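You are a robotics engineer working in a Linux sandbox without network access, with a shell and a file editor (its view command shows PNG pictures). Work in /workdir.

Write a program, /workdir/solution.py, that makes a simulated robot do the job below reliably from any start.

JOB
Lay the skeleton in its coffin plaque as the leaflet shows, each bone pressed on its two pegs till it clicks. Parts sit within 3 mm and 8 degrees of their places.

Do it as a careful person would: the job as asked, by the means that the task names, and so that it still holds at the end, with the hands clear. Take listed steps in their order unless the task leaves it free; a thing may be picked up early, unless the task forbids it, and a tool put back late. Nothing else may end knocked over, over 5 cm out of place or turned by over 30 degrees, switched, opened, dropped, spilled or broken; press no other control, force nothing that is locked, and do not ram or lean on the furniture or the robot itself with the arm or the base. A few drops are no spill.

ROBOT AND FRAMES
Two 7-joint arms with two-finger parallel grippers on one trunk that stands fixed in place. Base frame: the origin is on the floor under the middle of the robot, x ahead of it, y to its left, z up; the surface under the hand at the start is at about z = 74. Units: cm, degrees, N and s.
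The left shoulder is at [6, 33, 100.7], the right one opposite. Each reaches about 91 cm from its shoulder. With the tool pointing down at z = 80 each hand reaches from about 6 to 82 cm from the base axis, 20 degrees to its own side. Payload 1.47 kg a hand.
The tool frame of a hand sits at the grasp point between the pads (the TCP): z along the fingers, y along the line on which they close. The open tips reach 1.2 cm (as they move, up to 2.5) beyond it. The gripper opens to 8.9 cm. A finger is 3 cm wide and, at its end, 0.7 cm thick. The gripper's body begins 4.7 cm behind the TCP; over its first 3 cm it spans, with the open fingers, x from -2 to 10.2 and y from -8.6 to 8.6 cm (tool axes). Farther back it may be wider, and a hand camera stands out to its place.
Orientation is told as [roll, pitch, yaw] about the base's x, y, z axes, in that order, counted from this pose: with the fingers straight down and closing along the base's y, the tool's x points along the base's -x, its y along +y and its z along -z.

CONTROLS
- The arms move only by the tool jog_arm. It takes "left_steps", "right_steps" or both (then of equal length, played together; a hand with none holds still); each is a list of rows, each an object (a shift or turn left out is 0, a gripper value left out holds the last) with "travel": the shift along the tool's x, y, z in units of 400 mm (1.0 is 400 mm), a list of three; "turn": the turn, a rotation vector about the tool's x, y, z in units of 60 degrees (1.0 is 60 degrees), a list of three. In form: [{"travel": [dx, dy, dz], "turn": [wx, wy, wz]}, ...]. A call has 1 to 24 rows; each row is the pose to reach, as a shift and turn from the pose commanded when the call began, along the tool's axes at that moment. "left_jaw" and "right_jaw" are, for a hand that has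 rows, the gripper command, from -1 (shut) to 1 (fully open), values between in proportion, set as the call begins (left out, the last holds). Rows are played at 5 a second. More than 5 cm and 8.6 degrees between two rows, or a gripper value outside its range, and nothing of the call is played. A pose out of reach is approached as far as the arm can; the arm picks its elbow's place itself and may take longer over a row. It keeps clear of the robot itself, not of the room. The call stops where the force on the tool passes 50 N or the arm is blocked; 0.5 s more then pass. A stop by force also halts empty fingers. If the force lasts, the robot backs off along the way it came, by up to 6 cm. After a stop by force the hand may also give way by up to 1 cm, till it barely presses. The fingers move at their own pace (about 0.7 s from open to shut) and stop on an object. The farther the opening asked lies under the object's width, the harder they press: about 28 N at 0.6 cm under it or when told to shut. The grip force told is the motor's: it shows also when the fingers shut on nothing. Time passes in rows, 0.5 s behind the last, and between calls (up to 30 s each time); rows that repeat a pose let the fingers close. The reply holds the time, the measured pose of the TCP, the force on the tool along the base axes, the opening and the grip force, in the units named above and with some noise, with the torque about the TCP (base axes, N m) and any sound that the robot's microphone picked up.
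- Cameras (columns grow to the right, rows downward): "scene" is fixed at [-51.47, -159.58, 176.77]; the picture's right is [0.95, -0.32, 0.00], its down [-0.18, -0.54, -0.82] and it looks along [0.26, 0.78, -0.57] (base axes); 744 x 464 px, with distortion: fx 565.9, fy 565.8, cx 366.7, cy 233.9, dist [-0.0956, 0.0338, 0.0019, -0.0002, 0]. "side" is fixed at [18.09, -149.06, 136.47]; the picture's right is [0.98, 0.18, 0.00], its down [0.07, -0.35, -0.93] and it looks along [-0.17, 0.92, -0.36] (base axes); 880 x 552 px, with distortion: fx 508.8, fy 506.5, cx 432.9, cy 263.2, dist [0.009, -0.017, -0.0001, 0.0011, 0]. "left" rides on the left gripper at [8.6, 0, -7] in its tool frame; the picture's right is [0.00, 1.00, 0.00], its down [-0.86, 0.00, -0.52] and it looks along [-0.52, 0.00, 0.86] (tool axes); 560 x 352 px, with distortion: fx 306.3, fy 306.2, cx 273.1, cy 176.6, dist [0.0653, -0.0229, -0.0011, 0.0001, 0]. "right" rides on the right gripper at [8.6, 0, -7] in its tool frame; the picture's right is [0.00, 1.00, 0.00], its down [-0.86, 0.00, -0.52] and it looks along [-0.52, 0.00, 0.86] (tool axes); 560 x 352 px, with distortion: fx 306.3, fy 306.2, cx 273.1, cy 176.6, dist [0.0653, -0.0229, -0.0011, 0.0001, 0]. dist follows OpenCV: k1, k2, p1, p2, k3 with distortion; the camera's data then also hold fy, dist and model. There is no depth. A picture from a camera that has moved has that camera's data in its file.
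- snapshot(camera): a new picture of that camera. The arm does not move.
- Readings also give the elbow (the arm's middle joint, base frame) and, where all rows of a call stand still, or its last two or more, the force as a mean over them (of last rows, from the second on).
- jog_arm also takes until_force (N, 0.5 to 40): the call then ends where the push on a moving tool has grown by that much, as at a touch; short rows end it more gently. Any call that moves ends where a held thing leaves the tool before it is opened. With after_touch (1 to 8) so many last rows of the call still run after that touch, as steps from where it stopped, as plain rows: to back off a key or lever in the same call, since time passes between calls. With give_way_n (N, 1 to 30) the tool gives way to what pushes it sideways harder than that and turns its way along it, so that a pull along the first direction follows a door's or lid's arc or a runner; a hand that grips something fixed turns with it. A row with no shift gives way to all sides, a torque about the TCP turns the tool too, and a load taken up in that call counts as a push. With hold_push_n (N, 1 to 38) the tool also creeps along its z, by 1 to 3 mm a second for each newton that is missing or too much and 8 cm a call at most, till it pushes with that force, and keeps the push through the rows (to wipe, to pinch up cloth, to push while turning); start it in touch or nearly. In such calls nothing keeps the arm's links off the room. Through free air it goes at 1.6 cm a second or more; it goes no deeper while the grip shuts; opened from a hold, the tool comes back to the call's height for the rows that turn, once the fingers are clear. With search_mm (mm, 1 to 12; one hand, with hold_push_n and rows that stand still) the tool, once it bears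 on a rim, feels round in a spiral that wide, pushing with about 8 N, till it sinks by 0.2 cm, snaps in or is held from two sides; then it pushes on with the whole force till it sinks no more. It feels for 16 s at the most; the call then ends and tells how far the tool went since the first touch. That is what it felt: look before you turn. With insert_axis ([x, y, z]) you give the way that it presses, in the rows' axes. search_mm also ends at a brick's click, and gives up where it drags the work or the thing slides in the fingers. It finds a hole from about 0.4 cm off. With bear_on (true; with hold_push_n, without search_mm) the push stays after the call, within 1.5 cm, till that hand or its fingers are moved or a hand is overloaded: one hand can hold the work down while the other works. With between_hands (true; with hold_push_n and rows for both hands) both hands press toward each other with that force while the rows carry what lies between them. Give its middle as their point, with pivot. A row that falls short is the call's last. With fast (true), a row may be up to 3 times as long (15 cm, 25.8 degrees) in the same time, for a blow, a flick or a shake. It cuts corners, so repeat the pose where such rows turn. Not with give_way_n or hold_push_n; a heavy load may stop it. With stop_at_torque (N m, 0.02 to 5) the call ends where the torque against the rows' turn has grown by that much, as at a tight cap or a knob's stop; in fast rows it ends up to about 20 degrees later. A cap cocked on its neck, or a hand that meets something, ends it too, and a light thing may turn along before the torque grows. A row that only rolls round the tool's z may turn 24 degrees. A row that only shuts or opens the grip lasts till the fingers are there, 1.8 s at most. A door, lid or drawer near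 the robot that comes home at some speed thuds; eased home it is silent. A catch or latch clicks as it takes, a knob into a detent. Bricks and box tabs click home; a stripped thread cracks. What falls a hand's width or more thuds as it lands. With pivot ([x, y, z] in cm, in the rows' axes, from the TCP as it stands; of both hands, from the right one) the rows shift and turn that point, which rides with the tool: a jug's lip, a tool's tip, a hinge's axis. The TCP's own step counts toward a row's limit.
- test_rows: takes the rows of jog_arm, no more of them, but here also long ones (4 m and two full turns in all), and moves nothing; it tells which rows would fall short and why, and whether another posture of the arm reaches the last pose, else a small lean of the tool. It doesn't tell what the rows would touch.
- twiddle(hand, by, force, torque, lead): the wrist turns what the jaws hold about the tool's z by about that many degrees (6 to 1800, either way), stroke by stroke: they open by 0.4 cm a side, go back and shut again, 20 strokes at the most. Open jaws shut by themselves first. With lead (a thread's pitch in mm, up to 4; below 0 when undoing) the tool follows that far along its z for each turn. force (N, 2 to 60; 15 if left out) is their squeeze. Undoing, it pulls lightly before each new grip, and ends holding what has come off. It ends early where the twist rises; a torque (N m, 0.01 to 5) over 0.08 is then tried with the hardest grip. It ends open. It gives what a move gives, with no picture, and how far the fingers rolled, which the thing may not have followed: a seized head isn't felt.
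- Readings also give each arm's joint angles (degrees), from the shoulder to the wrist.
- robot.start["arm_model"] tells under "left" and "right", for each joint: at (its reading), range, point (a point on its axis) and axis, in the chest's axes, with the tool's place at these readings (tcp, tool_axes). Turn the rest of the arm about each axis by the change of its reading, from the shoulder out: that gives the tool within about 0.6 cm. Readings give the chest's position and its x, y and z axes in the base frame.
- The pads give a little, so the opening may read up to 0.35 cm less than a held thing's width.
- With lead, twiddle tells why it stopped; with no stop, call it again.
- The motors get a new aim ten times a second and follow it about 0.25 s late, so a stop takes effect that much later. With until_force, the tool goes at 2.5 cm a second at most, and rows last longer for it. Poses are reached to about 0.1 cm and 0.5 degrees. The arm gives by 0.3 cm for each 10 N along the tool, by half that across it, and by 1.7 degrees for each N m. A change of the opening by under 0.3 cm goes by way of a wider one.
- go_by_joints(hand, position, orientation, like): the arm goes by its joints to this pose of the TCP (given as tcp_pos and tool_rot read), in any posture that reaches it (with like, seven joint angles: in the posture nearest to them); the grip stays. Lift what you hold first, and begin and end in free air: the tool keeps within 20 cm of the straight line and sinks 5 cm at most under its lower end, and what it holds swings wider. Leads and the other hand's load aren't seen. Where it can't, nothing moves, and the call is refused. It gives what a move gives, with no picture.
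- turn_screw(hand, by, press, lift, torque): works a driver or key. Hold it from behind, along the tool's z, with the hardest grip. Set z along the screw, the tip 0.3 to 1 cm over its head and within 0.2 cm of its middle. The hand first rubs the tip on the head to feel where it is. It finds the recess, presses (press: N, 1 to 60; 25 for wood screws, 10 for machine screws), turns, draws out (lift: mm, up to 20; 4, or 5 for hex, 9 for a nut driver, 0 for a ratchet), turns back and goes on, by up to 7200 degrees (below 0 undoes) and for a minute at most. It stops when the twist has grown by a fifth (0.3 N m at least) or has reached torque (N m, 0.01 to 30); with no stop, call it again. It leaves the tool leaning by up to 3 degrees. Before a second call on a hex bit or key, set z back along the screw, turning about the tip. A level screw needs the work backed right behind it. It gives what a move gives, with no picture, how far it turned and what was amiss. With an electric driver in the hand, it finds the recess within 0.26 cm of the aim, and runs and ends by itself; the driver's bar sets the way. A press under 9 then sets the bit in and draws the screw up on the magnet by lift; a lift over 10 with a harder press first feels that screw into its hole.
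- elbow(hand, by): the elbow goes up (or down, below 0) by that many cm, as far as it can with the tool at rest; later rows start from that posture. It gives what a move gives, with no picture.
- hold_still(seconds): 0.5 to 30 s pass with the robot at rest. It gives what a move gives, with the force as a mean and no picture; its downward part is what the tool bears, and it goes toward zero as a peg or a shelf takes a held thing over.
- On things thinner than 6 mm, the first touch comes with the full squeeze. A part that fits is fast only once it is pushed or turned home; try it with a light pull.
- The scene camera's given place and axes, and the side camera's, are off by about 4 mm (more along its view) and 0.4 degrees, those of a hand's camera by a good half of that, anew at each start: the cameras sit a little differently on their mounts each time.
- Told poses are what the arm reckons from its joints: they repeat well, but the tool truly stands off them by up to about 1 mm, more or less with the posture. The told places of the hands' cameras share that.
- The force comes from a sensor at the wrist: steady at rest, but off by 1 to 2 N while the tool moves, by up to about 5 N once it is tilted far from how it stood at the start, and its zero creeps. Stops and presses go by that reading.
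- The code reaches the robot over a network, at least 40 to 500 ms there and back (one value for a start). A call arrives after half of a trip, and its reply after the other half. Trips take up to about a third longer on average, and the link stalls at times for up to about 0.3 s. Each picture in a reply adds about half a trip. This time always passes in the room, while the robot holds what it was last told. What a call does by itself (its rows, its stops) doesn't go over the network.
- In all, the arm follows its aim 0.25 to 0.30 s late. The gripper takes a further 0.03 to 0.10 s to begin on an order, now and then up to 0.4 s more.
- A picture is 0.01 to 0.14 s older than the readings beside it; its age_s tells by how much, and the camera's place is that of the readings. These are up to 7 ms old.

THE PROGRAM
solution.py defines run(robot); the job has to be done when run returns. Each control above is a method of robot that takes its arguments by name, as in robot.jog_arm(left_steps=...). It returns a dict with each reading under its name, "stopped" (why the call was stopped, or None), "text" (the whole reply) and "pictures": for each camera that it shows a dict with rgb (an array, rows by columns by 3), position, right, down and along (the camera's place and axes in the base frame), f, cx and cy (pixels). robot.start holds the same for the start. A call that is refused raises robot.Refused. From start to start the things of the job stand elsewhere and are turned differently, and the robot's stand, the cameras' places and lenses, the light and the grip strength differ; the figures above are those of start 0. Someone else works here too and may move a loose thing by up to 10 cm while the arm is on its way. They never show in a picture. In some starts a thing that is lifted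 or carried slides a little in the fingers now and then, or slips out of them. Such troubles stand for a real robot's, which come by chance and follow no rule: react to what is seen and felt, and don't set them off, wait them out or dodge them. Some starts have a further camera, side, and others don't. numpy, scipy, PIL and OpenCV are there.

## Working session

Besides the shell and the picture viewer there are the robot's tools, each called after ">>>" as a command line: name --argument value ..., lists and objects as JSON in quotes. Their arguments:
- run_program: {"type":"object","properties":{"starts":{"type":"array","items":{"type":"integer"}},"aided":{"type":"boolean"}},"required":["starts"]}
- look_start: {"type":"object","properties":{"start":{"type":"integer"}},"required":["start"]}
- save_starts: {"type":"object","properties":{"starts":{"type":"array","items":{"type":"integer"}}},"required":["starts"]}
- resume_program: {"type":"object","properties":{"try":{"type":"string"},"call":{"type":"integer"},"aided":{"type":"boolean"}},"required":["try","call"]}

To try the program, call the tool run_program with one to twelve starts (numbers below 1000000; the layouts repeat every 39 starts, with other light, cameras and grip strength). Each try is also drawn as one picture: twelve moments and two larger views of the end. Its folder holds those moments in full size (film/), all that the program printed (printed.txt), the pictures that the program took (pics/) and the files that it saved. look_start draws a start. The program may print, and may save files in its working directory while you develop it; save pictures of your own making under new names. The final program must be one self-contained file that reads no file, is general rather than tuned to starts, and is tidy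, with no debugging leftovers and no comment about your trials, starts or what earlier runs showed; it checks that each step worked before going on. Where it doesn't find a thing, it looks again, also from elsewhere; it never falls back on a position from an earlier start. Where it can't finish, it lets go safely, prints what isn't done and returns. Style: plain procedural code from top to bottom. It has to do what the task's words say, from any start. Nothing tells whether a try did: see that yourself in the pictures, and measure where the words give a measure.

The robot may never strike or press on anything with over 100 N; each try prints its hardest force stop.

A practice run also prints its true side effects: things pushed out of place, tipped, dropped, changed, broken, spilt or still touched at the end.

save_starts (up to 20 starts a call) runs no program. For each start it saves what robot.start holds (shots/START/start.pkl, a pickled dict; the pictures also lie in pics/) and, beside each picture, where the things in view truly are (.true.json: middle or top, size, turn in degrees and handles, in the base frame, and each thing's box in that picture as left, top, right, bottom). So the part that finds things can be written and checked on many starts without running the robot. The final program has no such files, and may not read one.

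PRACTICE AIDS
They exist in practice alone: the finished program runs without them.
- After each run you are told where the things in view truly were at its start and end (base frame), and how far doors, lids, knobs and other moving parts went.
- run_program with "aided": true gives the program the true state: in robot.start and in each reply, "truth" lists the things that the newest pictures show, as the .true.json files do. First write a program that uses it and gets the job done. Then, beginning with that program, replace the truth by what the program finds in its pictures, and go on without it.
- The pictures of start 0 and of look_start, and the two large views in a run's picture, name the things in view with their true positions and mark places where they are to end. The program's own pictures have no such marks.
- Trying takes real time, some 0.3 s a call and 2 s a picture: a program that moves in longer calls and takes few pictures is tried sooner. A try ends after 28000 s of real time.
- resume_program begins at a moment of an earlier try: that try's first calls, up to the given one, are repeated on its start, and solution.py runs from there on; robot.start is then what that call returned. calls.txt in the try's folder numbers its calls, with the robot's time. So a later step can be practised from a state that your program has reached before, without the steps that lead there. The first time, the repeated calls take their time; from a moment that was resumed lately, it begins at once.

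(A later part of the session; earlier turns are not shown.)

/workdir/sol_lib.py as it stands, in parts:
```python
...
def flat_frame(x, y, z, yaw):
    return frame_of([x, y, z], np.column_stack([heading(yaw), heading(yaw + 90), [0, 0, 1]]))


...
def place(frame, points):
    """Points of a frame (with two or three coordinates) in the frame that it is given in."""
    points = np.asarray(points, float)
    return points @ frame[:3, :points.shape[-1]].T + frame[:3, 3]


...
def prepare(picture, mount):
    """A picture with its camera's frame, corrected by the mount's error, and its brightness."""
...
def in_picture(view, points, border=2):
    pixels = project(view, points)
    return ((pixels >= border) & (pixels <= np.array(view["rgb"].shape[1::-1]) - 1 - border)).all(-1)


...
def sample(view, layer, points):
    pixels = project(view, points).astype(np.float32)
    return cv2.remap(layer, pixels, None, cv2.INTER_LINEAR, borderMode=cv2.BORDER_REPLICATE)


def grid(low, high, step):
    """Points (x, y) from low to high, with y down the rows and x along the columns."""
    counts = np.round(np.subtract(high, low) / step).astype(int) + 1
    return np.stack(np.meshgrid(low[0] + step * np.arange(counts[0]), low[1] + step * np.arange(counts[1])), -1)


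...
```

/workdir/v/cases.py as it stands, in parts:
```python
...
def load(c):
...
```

View /workdir/v/heads21.png

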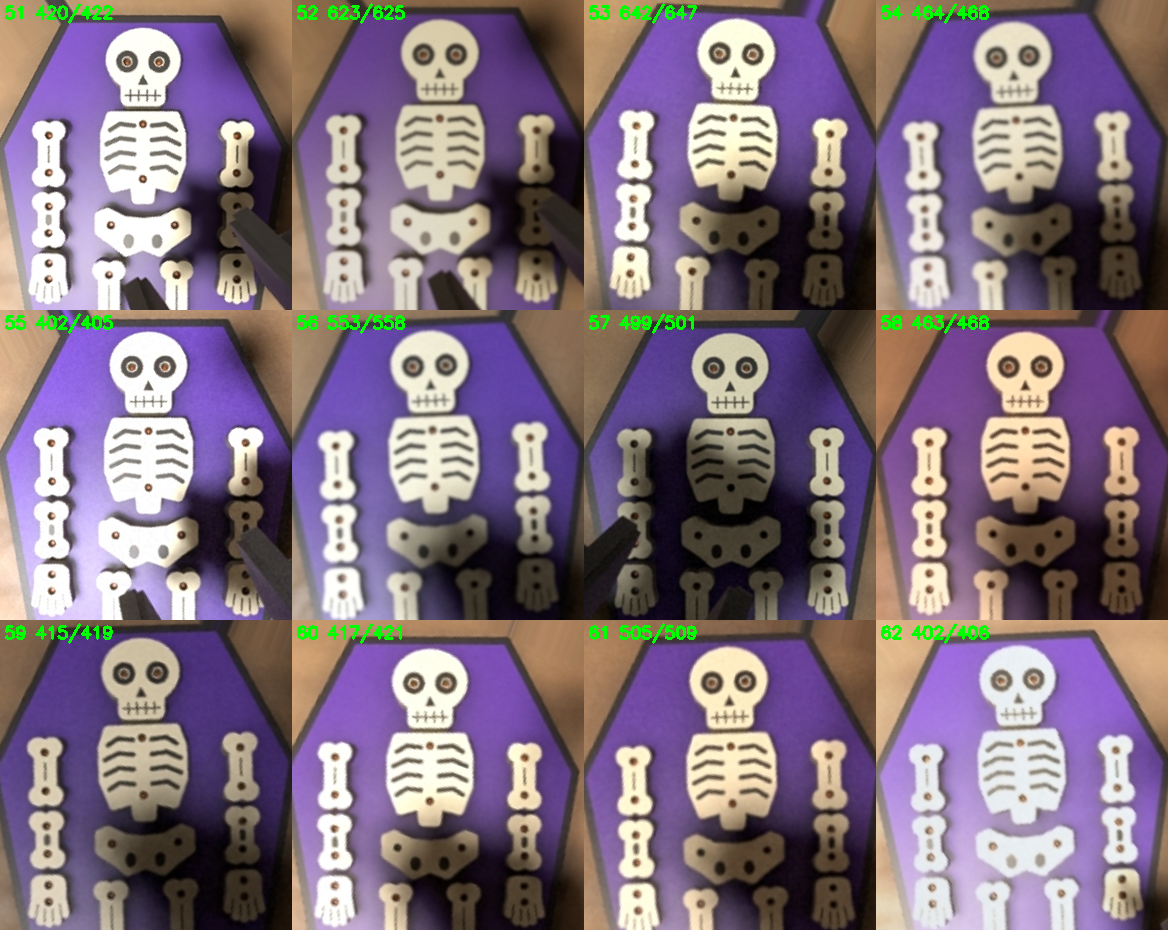

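```bash
cd /workdir; for r in 019_start15 020_start13; do echo $r; awk '$1>=24 && $1<=38' runs/$r/trace.txt | sed 's/ q=.*\]//' | cut -c1-150; grep -m1 " plaque " runs/$r/log.txt; done; python3 - <<'E'
import json,glob,os
for s,rng in ((56,(33,50)),(61,(43,58))):
    print(s,[(os.path.basename(f)[:-5],[round(x) for x in json.load(open(f))['position']]) for f in sorted(glob.glob(f'/workdir/runs/021_start{s}/pics/*.json')) if rng[0]<=int(os.path.basename(f)[:3])<=rng[1]])
E
cmp solution.py final_v7.py && python3 -m py_compile solution.py && echo final-in-place
```

```text
019_start15
25 jog_arm t=49.0 r [69.0, 7.49, 85.17] [-0.4, 25.0, -89.4] w=0.0 F=[0.9, 0.1, -0.2]  
27 jog_arm t=53.1 r [64.87, 12.08, 81.0] [0.1, 20.1, -177.1] w=0.0 F=[-0.5, -0.1, 0.1]  
28 jog_arm t=54.2 r [64.8, 12.11, 79.33] [0.0, 20.1, -177.6] w=0.0 F=[-0.3, 0.1, 0.2]  
29 jog_arm t=57.2 r [64.81, 12.01, 77.98] [0.1, 20.1, -177.6] w=0.0 F=[-0.5, 0.0, 0.6] stopped in row 12 (right hand): the force on the tool changed b
30 jog_arm t=58.2 r [64.86, 12.08, 82.05] [0.1, 20.1, -177.1] w=0.0 F=[-0.5, 0.0, 0.0]  
31 jog_arm t=60.2 r [63.81, 8.52, 84.13] [-0.2, 35.0, -144.2] w=0.0 F=[0.2, -0.4, -0.1]  
33 jog_arm t=62.4 r [66.41, 9.61, 98.0] [0.0, 25.0, -144.7] w=0.0 F=[-0.1, 0.1, -0.1]  
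35 jog_arm t=66.0 r [59.63, 13.08, 85.96] [0.0, 12.0, 163.9] w=0.0 F=[-0.2, 0.1, -0.1]  
37 jog_arm t=70.2 r [62.08, 10.06, 86.03] [0.0, 11.9, -85.9] w=0.0 F=[0.5, 0.3, -0.3]  
#34 plaque [63.51, 12.55] -87.60 was [70.27, 12.33] -87.34
020_start13
25 jog_arm t=46.2 r [62.59, 6.67, 86.01] [0.0, 12.2, -88.3] w=0.0 F=[0.3, -0.6, 0.1]  
27 jog_arm t=50.5 r [59.09, 9.17, 80.91] [0.0, 10.1, 179.9] w=0.0 F=[0.8, 0.3, -0.5]  
28 jog_arm t=51.6 r [59.13, 9.11, 79.13] [0.0, 10.1, 179.9] w=0.0 F=[0.4, 0.4, -0.1]  
29 jog_arm t=54.7 r [59.14, 9.07, 77.85] [0.0, 10.0, 179.9] w=0.0 F=[0.9, 0.4, 0.2] stopped in row 11 (right hand): the force on the tool changed by a
30 jog_arm t=55.8 r [59.03, 9.18, 81.79] [-0.1, 10.0, 179.9] w=0.0 F=[0.8, 0.4, -0.5]  
31 jog_arm t=58.0 r [57.5, 5.26, 84.27] [0.3, 34.7, -143.2] w=0.0 F=[1.5, 0.6, -1.0]  
33 jog_arm t=60.3 r [60.23, 6.25, 97.99] [0.1, 25.2, -143.9] w=0.0 F=[1.1, 0.6, -0.7]  
35 jog_arm t=63.9 r [60.84, 14.13, 85.2] [0.0, 24.7, 162.6] w=0.0 F=[1.1, 1.1, -1.0]  
37 jog_arm t=68.2 r [65.62, 7.88, 85.12] [0.1, 25.0, -87.5] w=0.0 F=[0.3, -0.4, 0.1]  
#34 plaque [67.0, 12.7] -86.00 was [64.06, 9.12] -90.04
56 [('035_right', [68, 13, 95]), ('038_right', [67, 13, 95]), ('046_right', [65, 11, 95]), ('049_right', [69, 13, 108])]
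61 [('045_left', [64, 10, 95]), ('048_left', [66, 17, 95]), ('055_left', [59, 15, 95]), ('058_left', [64, 14, 108])]
final-in-place
```

>>> run_program --starts '[65,66,68,71,73,74,77]'

```text
start 65: the program ran to its end; ended at 654 s after 393 calls; force stops 0; side effects: none; picture: runs/022_start65/film.png
truly, at the start (base frame, cm): coffin plaque middle [64.0, 9.0, 75.0], turned -90.0 degrees; flat skeleton ribcage middle [61.4, -7.4, 74.5], turned -11.0 degrees; flat skeleton skull middle [82.5, -17.8, 74.5], turned -113.0 degrees; flat skeleton pelvis middle [58.6, -15.8, 74.5], turned -150.0 degrees; thigh bone middle [43.7, 7.2, 74.5], turned -166.0 degrees; thigh bone middle [46.4, -1.9, 74.5], turned -158.0 degrees; shin bone middle [53.1, 22.2, 74.5], turned 64.0 degrees; shin bone middle [37.4, -14.1, 74.5], turned 104.0 degrees; flat skeleton foot middle [56.8, 34.0, 74.5], turned -52.0 degrees; flat skeleton foot middle [67.5, -3.0, 74.5], turned -124.0 degrees; upper arm bone middle [79.0, 35.9, 74.5], turned -78.0 degrees; upper arm bone middle [75.8, -13.7, 74.5], turned 142.0 degrees; forearm bone middle [72.9, 23.1, 74.5], turned 126.0 degrees; forearm bone middle [72.7, -5.7, 74.5], turned -127.0 degrees; flat skeleton hand middle [44.1, 16.8, 74.5], turned -13.0 degrees; flat skeleton hand middle [75.9, -19.3, 74.5], turned -61.0 degrees
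truly, at the end (base frame, cm): coffin plaque middle [67.0, 9.3, 75.0], turned -90.0 degrees; flat skeleton ribcage middle [72.5, 9.4, 75.8], turned -90.0 degrees; flat skeleton skull middle [77.6, 9.4, 75.8], turned -89.0 degrees; flat skeleton pelvis middle [68.3, 9.3, 75.8], turned -89.0 degrees; thigh bone middle [64.2, 11.2, 75.8], turned -89.0 degrees; thigh bone middle [64.2, 7.4, 75.8], turned -89.0 degrees; shin bone middle [59.3, 11.1, 75.8], turned 91.0 degrees; shin bone middle [59.3, 7.3, 75.8], turned 91.0 degrees; flat skeleton foot middle [55.5, 11.1, 75.8], turned -89.0 degrees; flat skeleton foot middle [55.6, 7.3, 75.8], turned -89.0 degrees; upper arm bone middle [72.7, 14.7, 75.8], turned -89.0 degrees; upper arm bone middle [72.8, 4.1, 75.8], turned 90.0 degrees; forearm bone middle [69.0, 14.6, 75.8], turned 90.0 degrees; forearm bone middle [69.1, 4.0, 75.8], turned -89.0 degrees; flat skeleton hand middle [65.7, 14.6, 75.8], turned -89.0 degrees; flat skeleton hand middle [65.8, 4.0, 75.8], turned -89.0 degrees
All fifteen bones have clicked on their pegs.

start 66: the program ran to its end; ended at 658 s after 396 calls; force stops 0; side effects: none; picture: runs/022_start66/film.png
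truly, at the start (base frame, cm): coffin plaque middle [57.5, 1.3, 75.0], turned -99.0 degrees; flat skeleton ribcage middle [60.2, -17.1, 74.5], turned 97.0 degrees; flat skeleton skull middle [38.0, -15.0, 74.5], turned 156.0 degrees; flat skeleton pelvis middle [79.5, -23.8, 74.5], turned 70.0 degrees; thigh bone middle [71.7, 25.3, 74.5], turned 62.0 degrees; thigh bone middle [45.5, -24.9, 74.5], turned -78.0 degrees; shin bone middle [57.0, 18.8, 74.5], turned -159.0 degrees; shin bone middle [51.4, -15.6, 74.5], turned 131.0 degrees; flat skeleton foot middle [60.6, 26.9, 74.5], turned -145.0 degrees; flat skeleton foot middle [69.2, -25.9, 74.5], turned -133.0 degrees; upper arm bone middle [47.0, 15.6, 74.5], turned 8.0 degrees; upper arm bone middle [72.0, -19.6, 74.5], turned 89.0 degrees; forearm bone middle [54.8, 29.4, 74.5], turned 68.0 degrees; forearm bone middle [53.4, -25.2, 74.5], turned -145.0 degrees; flat skeleton hand middle [72.1, 19.7, 74.5], turned 121.0 degrees; flat skeleton hand middle [34.0, -6.3, 74.5], turned 37.0 degrees
truly, at the end (base frame, cm): coffin plaque middle [57.5, 1.4, 75.0], turned -99.0 degrees; flat skeleton ribcage middle [62.9, 0.5, 75.8], turned -99.0 degrees; flat skeleton skull middle [67.9, -0.3, 75.8], turned -99.0 degrees; flat skeleton pelvis middle [58.8, 1.1, 75.8], turned -99.0 degrees; thigh bone middle [55.0, 3.7, 75.8], turned 81.0 degrees; thigh bone middle [54.4, -0.1, 75.8], turned -100.0 degrees; shin bone middle [50.2, 4.5, 75.8], turned -100.0 degrees; shin bone middle [49.6, 0.7, 75.8], turned -100.0 degrees; flat skeleton foot middle [46.4, 5.1, 75.8], turned -100.0 degrees; flat skeleton foot middle [45.8, 1.3, 75.8], turned -99.0 degrees; upper arm bone middle [63.9, 5.7, 75.8], turned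 -100.0 degrees; upper arm bone middle [62.2, -4.8, 75.8], turned 81.0 degrees; forearm bone middle [60.3, 6.3, 75.8], turned 80.0 degrees; forearm bone middle [58.6, -4.2, 75.8], turned -100.0 degrees; flat skeleton hand middle [57.0, 6.8, 75.8], turned -99.0 degrees; flat skeleton hand middle [55.3, -3.7, 75.8], turned -100.0 degrees
All fifteen bones have clicked on their pegs.

start 68: the program ran to its end; ended at 1174 s after 572 calls; force stops 0; side effects: none; picture: runs/022_start68/film.png
truly, at the start (base frame, cm): coffin plaque middle [59.0, 9.0, 75.0], turned -90.0 degrees; flat skeleton ribcage middle [58.6, -18.9, 74.5], turned 150.0 degrees; flat skeleton skull middle [40.7, -15.9, 74.5], turned -169.0 degrees; flat skeleton pelvis middle [66.4, -16.4, 74.5], turned -73.0 degrees; thigh bone middle [64.8, 30.2, 74.5], turned -165.0 degrees; thigh bone middle [68.6, -9.9, 74.5], turned -62.0 degrees; shin bone middle [60.6, 37.8, 74.5], turned 85.0 degrees; shin bone middle [50.4, -9.1, 74.5], turned -52.0 degrees; flat skeleton foot middle [51.4, 27.2, 74.5], turned -120.0 degrees; flat skeleton foot middle [45.8, -3.8, 74.5], turned -166.0 degrees; upper arm bone middle [64.1, 22.4, 74.5], turned -100.0 degrees; upper arm bone middle [58.5, -11.5, 74.5], turned 21.0 degrees; forearm bone middle [38.0, 12.9, 74.5], turned -128.0 degrees; forearm bone middle [38.1, -3.2, 74.5], turned 16.0 degrees; flat skeleton hand middle [58.1, -3.5, 74.5], turned 136.0 degrees; flat skeleton hand middle [49.5, -18.2, 74.5], turned 23.0 degrees
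truly, at the end (base frame, cm): coffin plaque middle [59.0, 8.9, 75.0], turned -90.0 degrees; flat skeleton ribcage middle [64.5, 8.9, 75.8], turned -90.0 degrees; flat skeleton skull middle [69.6, 9.0, 75.8], turned -90.0 degrees; flat skeleton pelvis middle [60.3, 8.9, 75.8], turned -90.0 degrees; thigh bone middle [56.2, 10.8, 75.8], turned -90.0 degrees; thigh bone middle [56.2, 7.0, 75.8], turned -90.0 degrees; shin bone middle [51.3, 10.8, 75.8], turned 90.0 degrees; shin bone middle [51.3, 7.0, 75.8], turned -90.0 degrees; flat skeleton foot middle [47.5, 10.8, 75.8], turned -90.0 degrees; flat skeleton foot middle [47.6, 7.0, 75.8], turned -89.0 degrees; upper arm bone middle [64.7, 14.2, 75.8], turned -91.0 degrees; upper arm bone middle [64.7, 3.6, 75.8], turned 90.0 degrees; forearm bone middle [61.0, 14.2, 75.8], turned 89.0 degrees; forearm bone middle [61.0, 3.6, 75.8], turned -90.0 degrees; flat skeleton hand middle [57.7, 14.2, 75.8], turned -90.0 degrees; flat skeleton hand middle [57.7, 3.6, 75.8], turned -90.0 degrees
The ribcage slipped from the fingers and is looked for.
The shin slipped from the fingers and is looked for.
The shin slipped from the fingers and is looked for.
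The upper arm slipped from the fingers and is looked for.
All fifteen bones have clicked on their pegs.

start 71: the program ran to its end; ended at 758 s after 377 calls; force stops 0; side effects: none; picture: runs/022_start71/film.png
truly, at the start (base frame, cm): coffin plaque middle [59.0, -1.0, 75.0], turned -90.0 degrees; flat skeleton ribcage middle [35.6, -24.0, 74.5], turned -71.0 degrees; flat skeleton skull middle [65.4, -16.0, 74.5], turned -88.0 degrees; flat skeleton pelvis middle [72.1, -25.9, 74.5], turned -139.0 degrees; thigh bone middle [30.4, -1.0, 74.5], turned -111.0 degrees; thigh bone middle [52.0, -28.9, 74.5], turned -13.0 degrees; shin bone middle [81.8, 21.8, 74.5], turned 154.0 degrees; shin bone middle [45.0, 11.4, 74.5], turned 45.0 degrees; flat skeleton foot middle [59.8, -17.1, 74.5], turned -59.0 degrees; flat skeleton foot middle [61.4, -23.4, 74.5], turned 41.0 degrees; upper arm bone middle [59.8, 11.8, 74.5], turned -167.0 degrees; upper arm bone middle [63.6, -31.8, 74.5], turned -109.0 degrees; forearm bone middle [62.7, 20.3, 74.5], turned 146.0 degrees; forearm bone middle [55.2, 15.4, 74.5], turned -176.0 degrees; flat skeleton hand middle [74.9, 16.3, 74.5], turned 62.0 degrees; flat skeleton hand middle [42.9, -24.3, 74.5], turned 32.0 degrees
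truly, at the end (base frame, cm): coffin plaque middle [59.0, -1.1, 75.0], turned -90.0 degrees; flat skeleton ribcage middle [64.5, -1.1, 75.8], turned -90.0 degrees; flat skeleton skull middle [69.6, -1.1, 75.8], turned -90.0 degrees; flat skeleton pelvis middle [60.3, -1.1, 75.8], turned -90.0 degrees; thigh bone middle [56.2, 0.8, 75.8], turned -90.0 degrees; thigh bone middle [56.2, -3.0, 75.8], turned -90.0 degrees; shin bone middle [51.3, -3.0, 75.8], turned -91.0 degrees; shin bone middle [51.3, 0.8, 75.8], turned -90.0 degrees; flat skeleton foot middle [47.5, -3.0, 75.8], turned -90.0 degrees; flat skeleton foot middle [47.5, 0.8, 75.8], turned -89.0 degrees; upper arm bone middle [64.7, 4.2, 75.8], turned 90.0 degrees; upper arm bone middle [64.7, -6.4, 75.8], turned -90.0 degrees; forearm bone middle [61.0, 4.2, 75.8], turned 89.0 degrees; forearm bone middle [61.0, -6.4, 75.8], turned -91.0 degrees; flat skeleton hand middle [57.6, 4.2, 75.8], turned -90.0 degrees; flat skeleton hand middle [57.7, -6.4, 75.8], turned -89.0 degrees
All fifteen bones have clicked on their pegs.

start 73: the program ran to its end; ended at 1202 s after 581 calls; force stops 0; side effects: none; picture: runs/022_start73/film.png
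truly, at the start (base frame, cm): coffin plaque middle [59.0, 14.0, 75.0], turned -90.0 degrees; flat skeleton ribcage middle [36.2, -3.0, 74.5], turned 82.0 degrees; flat skeleton skull middle [39.4, -14.8, 74.5], turned -31.0 degrees; flat skeleton pelvis middle [48.3, -4.6, 74.5], turned 112.0 degrees; thigh bone middle [59.2, 28.5, 74.5], turned 93.0 degrees; thigh bone middle [70.3, -18.7, 74.5], turned 63.0 degrees; shin bone middle [46.5, 41.0, 74.5], turned 48.0 degrees; shin bone middle [44.6, 30.2, 74.5], turned -155.0 degrees; flat skeleton foot middle [68.4, 32.1, 74.5], turned 32.0 degrees; flat skeleton foot middle [69.0, -3.2, 74.5], turned -179.0 degrees; upper arm bone middle [30.1, 21.9, 74.5], turned -16.0 degrees; upper arm bone middle [65.4, 1.3, 74.5], turned 73.0 degrees; forearm bone middle [38.0, 16.0, 74.5], turned 151.0 degrees; forearm bone middle [61.8, -4.3, 74.5], turned -105.0 degrees; flat skeleton hand middle [57.0, 34.3, 74.5], turned -76.0 degrees; flat skeleton hand middle [68.5, -12.8, 74.5], turned 16.0 degrees
truly, at the end (base frame, cm): coffin plaque middle [61.3, 16.0, 75.0], turned -91.0 degrees; flat skeleton ribcage middle [66.8, 15.9, 75.8], turned -91.0 degrees; flat skeleton skull middle [71.9, 15.8, 75.8], turned -91.0 degrees; flat skeleton pelvis middle [62.6, 16.0, 75.8], turned -91.0 degrees; thigh bone middle [58.5, 17.9, 75.8], turned 89.0 degrees; thigh bone middle [58.5, 14.1, 75.8], turned 90.0 degrees; shin bone middle [53.6, 18.0, 75.8], turned 89.0 degrees; shin bone middle [53.6, 14.2, 75.8], turned -91.0 degrees; flat skeleton foot middle [49.9, 18.0, 75.8], turned -90.0 degrees; flat skeleton foot middle [49.8, 14.2, 75.8], turned -91.0 degrees; upper arm bone middle [67.1, 21.2, 75.8], turned -91.0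 degrees; upper arm bone middle [66.9, 10.6, 75.8], turned 89.0 degrees; forearm bone middle [63.4, 21.2, 75.8], turned -92.0 degrees; forearm bone middle [63.2, 10.6, 75.8], turned -91.0 degrees; flat skeleton hand middle [59.9, 10.7, 75.8], turned -91.0 degrees; flat skeleton hand middle [60.1, 21.3, 75.8], turned -90.0 degrees
The ribcage slipped from the fingers and is looked for.
The ribcage slipped from the fingers and is looked for.
The shin slid in the fingers or missed its pegs, and was laid down to be gripped anew.
The foot slid in the fingers or missed its pegs, and was laid down to be gripped anew.
The foot slipped from the fingers and is looked for.
The hand slipped from the fingers and is looked for.
All fifteen bones have clicked on their pegs.

start 74: the program ran to its end; ended at 805 s after 453 calls; force stops 0; side effects: none; picture: runs/022_start74/film.png
truly, at the start (base frame, cm): coffin plaque middle [62.4, 0.9, 75.0], turned -98.0 degrees; flat skeleton ribcage middle [54.9, -19.4, 74.5], turned -104.0 degrees; flat skeleton skull middle [63.9, -18.7, 74.5], turned -82.0 degrees; flat skeleton pelvis middle [71.4, -15.2, 74.5], turned 92.0 degrees; thigh bone middle [61.6, 17.8, 74.5], turned -128.0 degrees; thigh bone middle [76.5, -22.2, 74.5], turned -142.0 degrees; shin bone middle [76.5, 15.8, 74.5], turned -179.0 degrees; shin bone middle [43.4, -8.6, 74.5], turned 86.0 degrees; flat skeleton foot middle [74.0, 23.1, 74.5], turned 17.0 degrees; flat skeleton foot middle [67.0, 23.4, 74.5], turned -175.0 degrees; upper arm bone middle [61.9, 24.1, 74.5], turned 34.0 degrees; upper arm bone middle [62.3, -25.7, 74.5], turned -87.0 degrees; forearm bone middle [42.4, 22.6, 74.5], turned -59.0 degrees; forearm bone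 middle [35.5, -14.6, 74.5], turned -120.0 degrees; flat skeleton hand middle [56.1, 29.9, 74.5], turned -19.0 degrees; flat skeleton hand middle [72.2, -29.2, 74.5], turned 97.0 degrees
truly, at the end (base frame, cm): coffin plaque middle [62.3, 0.9, 75.0], turned -98.0 degrees; flat skeleton ribcage middle [67.8, 0.2, 75.8], turned -97.0 degrees; flat skeleton skull middle [72.8, -0.5, 75.8], turned -98.0 degrees; flat skeleton pelvis middle [63.6, 0.7, 75.8], turned -98.0 degrees; thigh bone middle [59.8, 3.2, 75.8], turned -98.0 degrees; thigh bone middle [59.3, -0.6, 75.8], turned -98.0 degrees; shin bone middle [55.0, 3.8, 75.8], turned -98.0 degrees; shin bone middle [54.4, 0.1, 75.8], turned 82.0 degrees; flat skeleton foot middle [50.7, 0.6, 75.8], turned -97.0 degrees; flat skeleton foot middle [51.2, 4.4, 75.8], turned -98.0 degrees; upper arm bone middle [68.7, 5.4, 75.8], turned 82.0 degrees; upper arm bone middle [67.3, -5.1, 75.8], turned -99.0 degrees; forearm bone middle [65.0, 5.9, 75.8], turned -98.0 degrees; forearm bone middle [63.6, -4.6, 75.8], turned -99.0 degrees; flat skeleton hand middle [60.3, -4.2, 75.8], turned -97.0 degrees; flat skeleton hand middle [61.8, 6.3, 75.8], turned -99.0 degrees
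The ribcage slipped from the fingers and is looked for.
The forearm slid in the fingers or missed its pegs, and was laid down to be gripped anew.
All fifteen bones have clicked on their pegs.

start 77: the program ran to its end; ended at 663 s after 349 calls; force stops 0; side effects: none; picture: runs/022_start77/film.png
truly, at the start (base frame, cm): coffin plaque middle [59.3, 13.1, 75.0], turned -92.0 degrees; flat skeleton ribcage middle [65.8, -7.3, 74.5], turned -3.0 degrees; flat skeleton skull middle [53.3, -13.1, 74.5], turned -176.0 degrees; flat skeleton pelvis middle [64.8, -22.7, 74.5], turned -85.0 degrees; thigh bone middle [38.0, 25.1, 74.5], turned -136.0 degrees; thigh bone middle [70.7, -17.0, 74.5], turned 38.0 degrees; shin bone middle [60.5, 29.5, 74.5], turned 103.0 degrees; shin bone middle [45.9, -3.8, 74.5], turned 140.0 degrees; flat skeleton foot middle [74.4, 25.8, 74.5], turned 145.0 degrees; flat skeleton foot middle [72.4, -22.9, 74.5], turned 36.0 degrees; upper arm bone middle [41.1, 16.8, 74.5], turned -22.0 degrees; upper arm bone middle [40.0, 0.4, 74.5], turned 167.0 degrees; forearm bone middle [66.7, 27.8, 74.5], turned 147.0 degrees; forearm bone middle [61.0, -13.6, 74.5], turned 19.0 degrees; flat skeleton hand middle [58.8, 38.7, 74.5], turned 11.0 degrees; flat skeleton hand middle [48.5, -21.9, 74.5], turned 2.0 degrees
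truly, at the end (base frame, cm): coffin plaque middle [59.2, 13.0, 75.0], turned -92.0 degrees; flat skeleton ribcage middle [64.7, 12.9, 75.8], turned -92.0 degrees; flat skeleton skull middle [69.8, 12.7, 75.8], turned -92.0 degrees; flat skeleton pelvis middle [60.5, 13.0, 75.8], turned -92.0 degrees; thigh bone middle [56.4, 15.0, 75.8], turned 88.0 degrees; thigh bone middle [56.3, 11.2, 75.8], turned 88.0 degrees; shin bone middle [51.5, 15.2, 75.8], turned 88.0 degrees; shin bone middle [51.4, 11.4, 75.8], turned 88.0 degrees; flat skeleton foot middle [47.8, 15.3, 75.8], turned -92.0 degrees; flat skeleton foot middle [47.6, 11.5, 75.8], turned -92.0 degrees; upper arm bone middle [65.0, 18.2, 75.8], turned 88.0 degrees; upper arm bone middle [64.7, 7.6, 75.8], turned -92.0 degrees; forearm bone middle [61.3, 18.3, 75.8], turned 88.0 degrees; forearm bone middle [61.0, 7.7, 75.8], turned 88.0 degrees; flat skeleton hand middle [58.0, 18.4, 75.8], turned -93.0 degrees; flat skeleton hand middle [57.7, 7.8, 75.8], turned -93.0 degrees
All fifteen bones have clicked on their pegs.
```

```bash
cd /workdir; cat > v/chk22.py <<'E'
import sys,glob,json,os; sys.path.insert(0,'/workdir')
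from sol_lib import *
def view(f):
    d=json.load(open(f[:-3]+'json')); d['rgb']=cv2.imread(f)[...,::-1].copy(); return prepare(d,np.zeros(6)),d['rgb']
def pics(s): return sorted((f for f in glob.glob(f'/workdir/runs/022_start{s}/pics/*.png') if 'left' in f or 'right' in f),key=lambda f:int(os.path.basename(f).split('_')[0]))
pl={65:(67,9.3,-90),66:(57.5,1.4,-99),68:(59,8.9,-90),71:(59,-1.1,-90),73:(61.3,16,-91),74:(62.3,.9,-98),77:(59.2,13,-92)}
tiles=[]
for s,p in pl.items():
    fr=flat_frame(p[0],p[1],76.3,p[2]); parts=[]
    for lo,hi,need in ((-2.9,13.6,[(0,13),(6.5,5),(-6.5,5)]),(-13.6,-3,[(0,-13)])):
        for f in pics(s)[::-1]:
            v,rgb=view(f)
            if in_picture(v,place(fr,need)).all(): break
        parts.append(sample(v,rgb,place(fr,grid((-7,lo),(7,hi),0.075))[::-1])[...,::-1].astype(np.uint8))
    im=np.ascontiguousarray(np.vstack(parts)); cv2.putText(im,str(s),(4,18),0,0.55,(0,255,0),2); tiles.append(im)
cv2.imwrite('/workdir/v/all22.png',np.hstack(tiles))
E
python3 v/chk22.py; cat runs/02[12]_start*/printed.txt | grep -c slipped; grep -l slipped runs/02[12]_start*/printed.txt | wc -l; cat runs/02[12]_start*/printed.txt | grep -c "slid in"; cmp solution.py final_v7.py && echo final-in-place
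```

```text
18
8
5
final-in-place
```

View /workdir/v/all22.png

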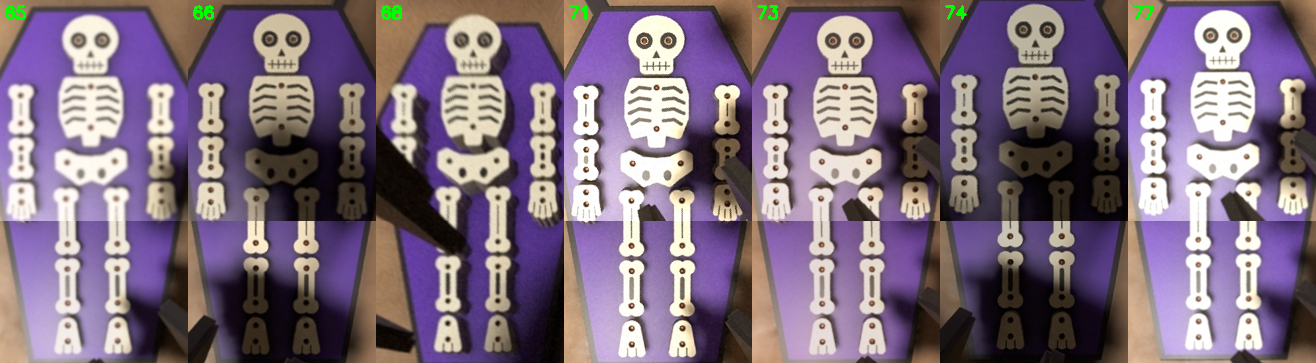

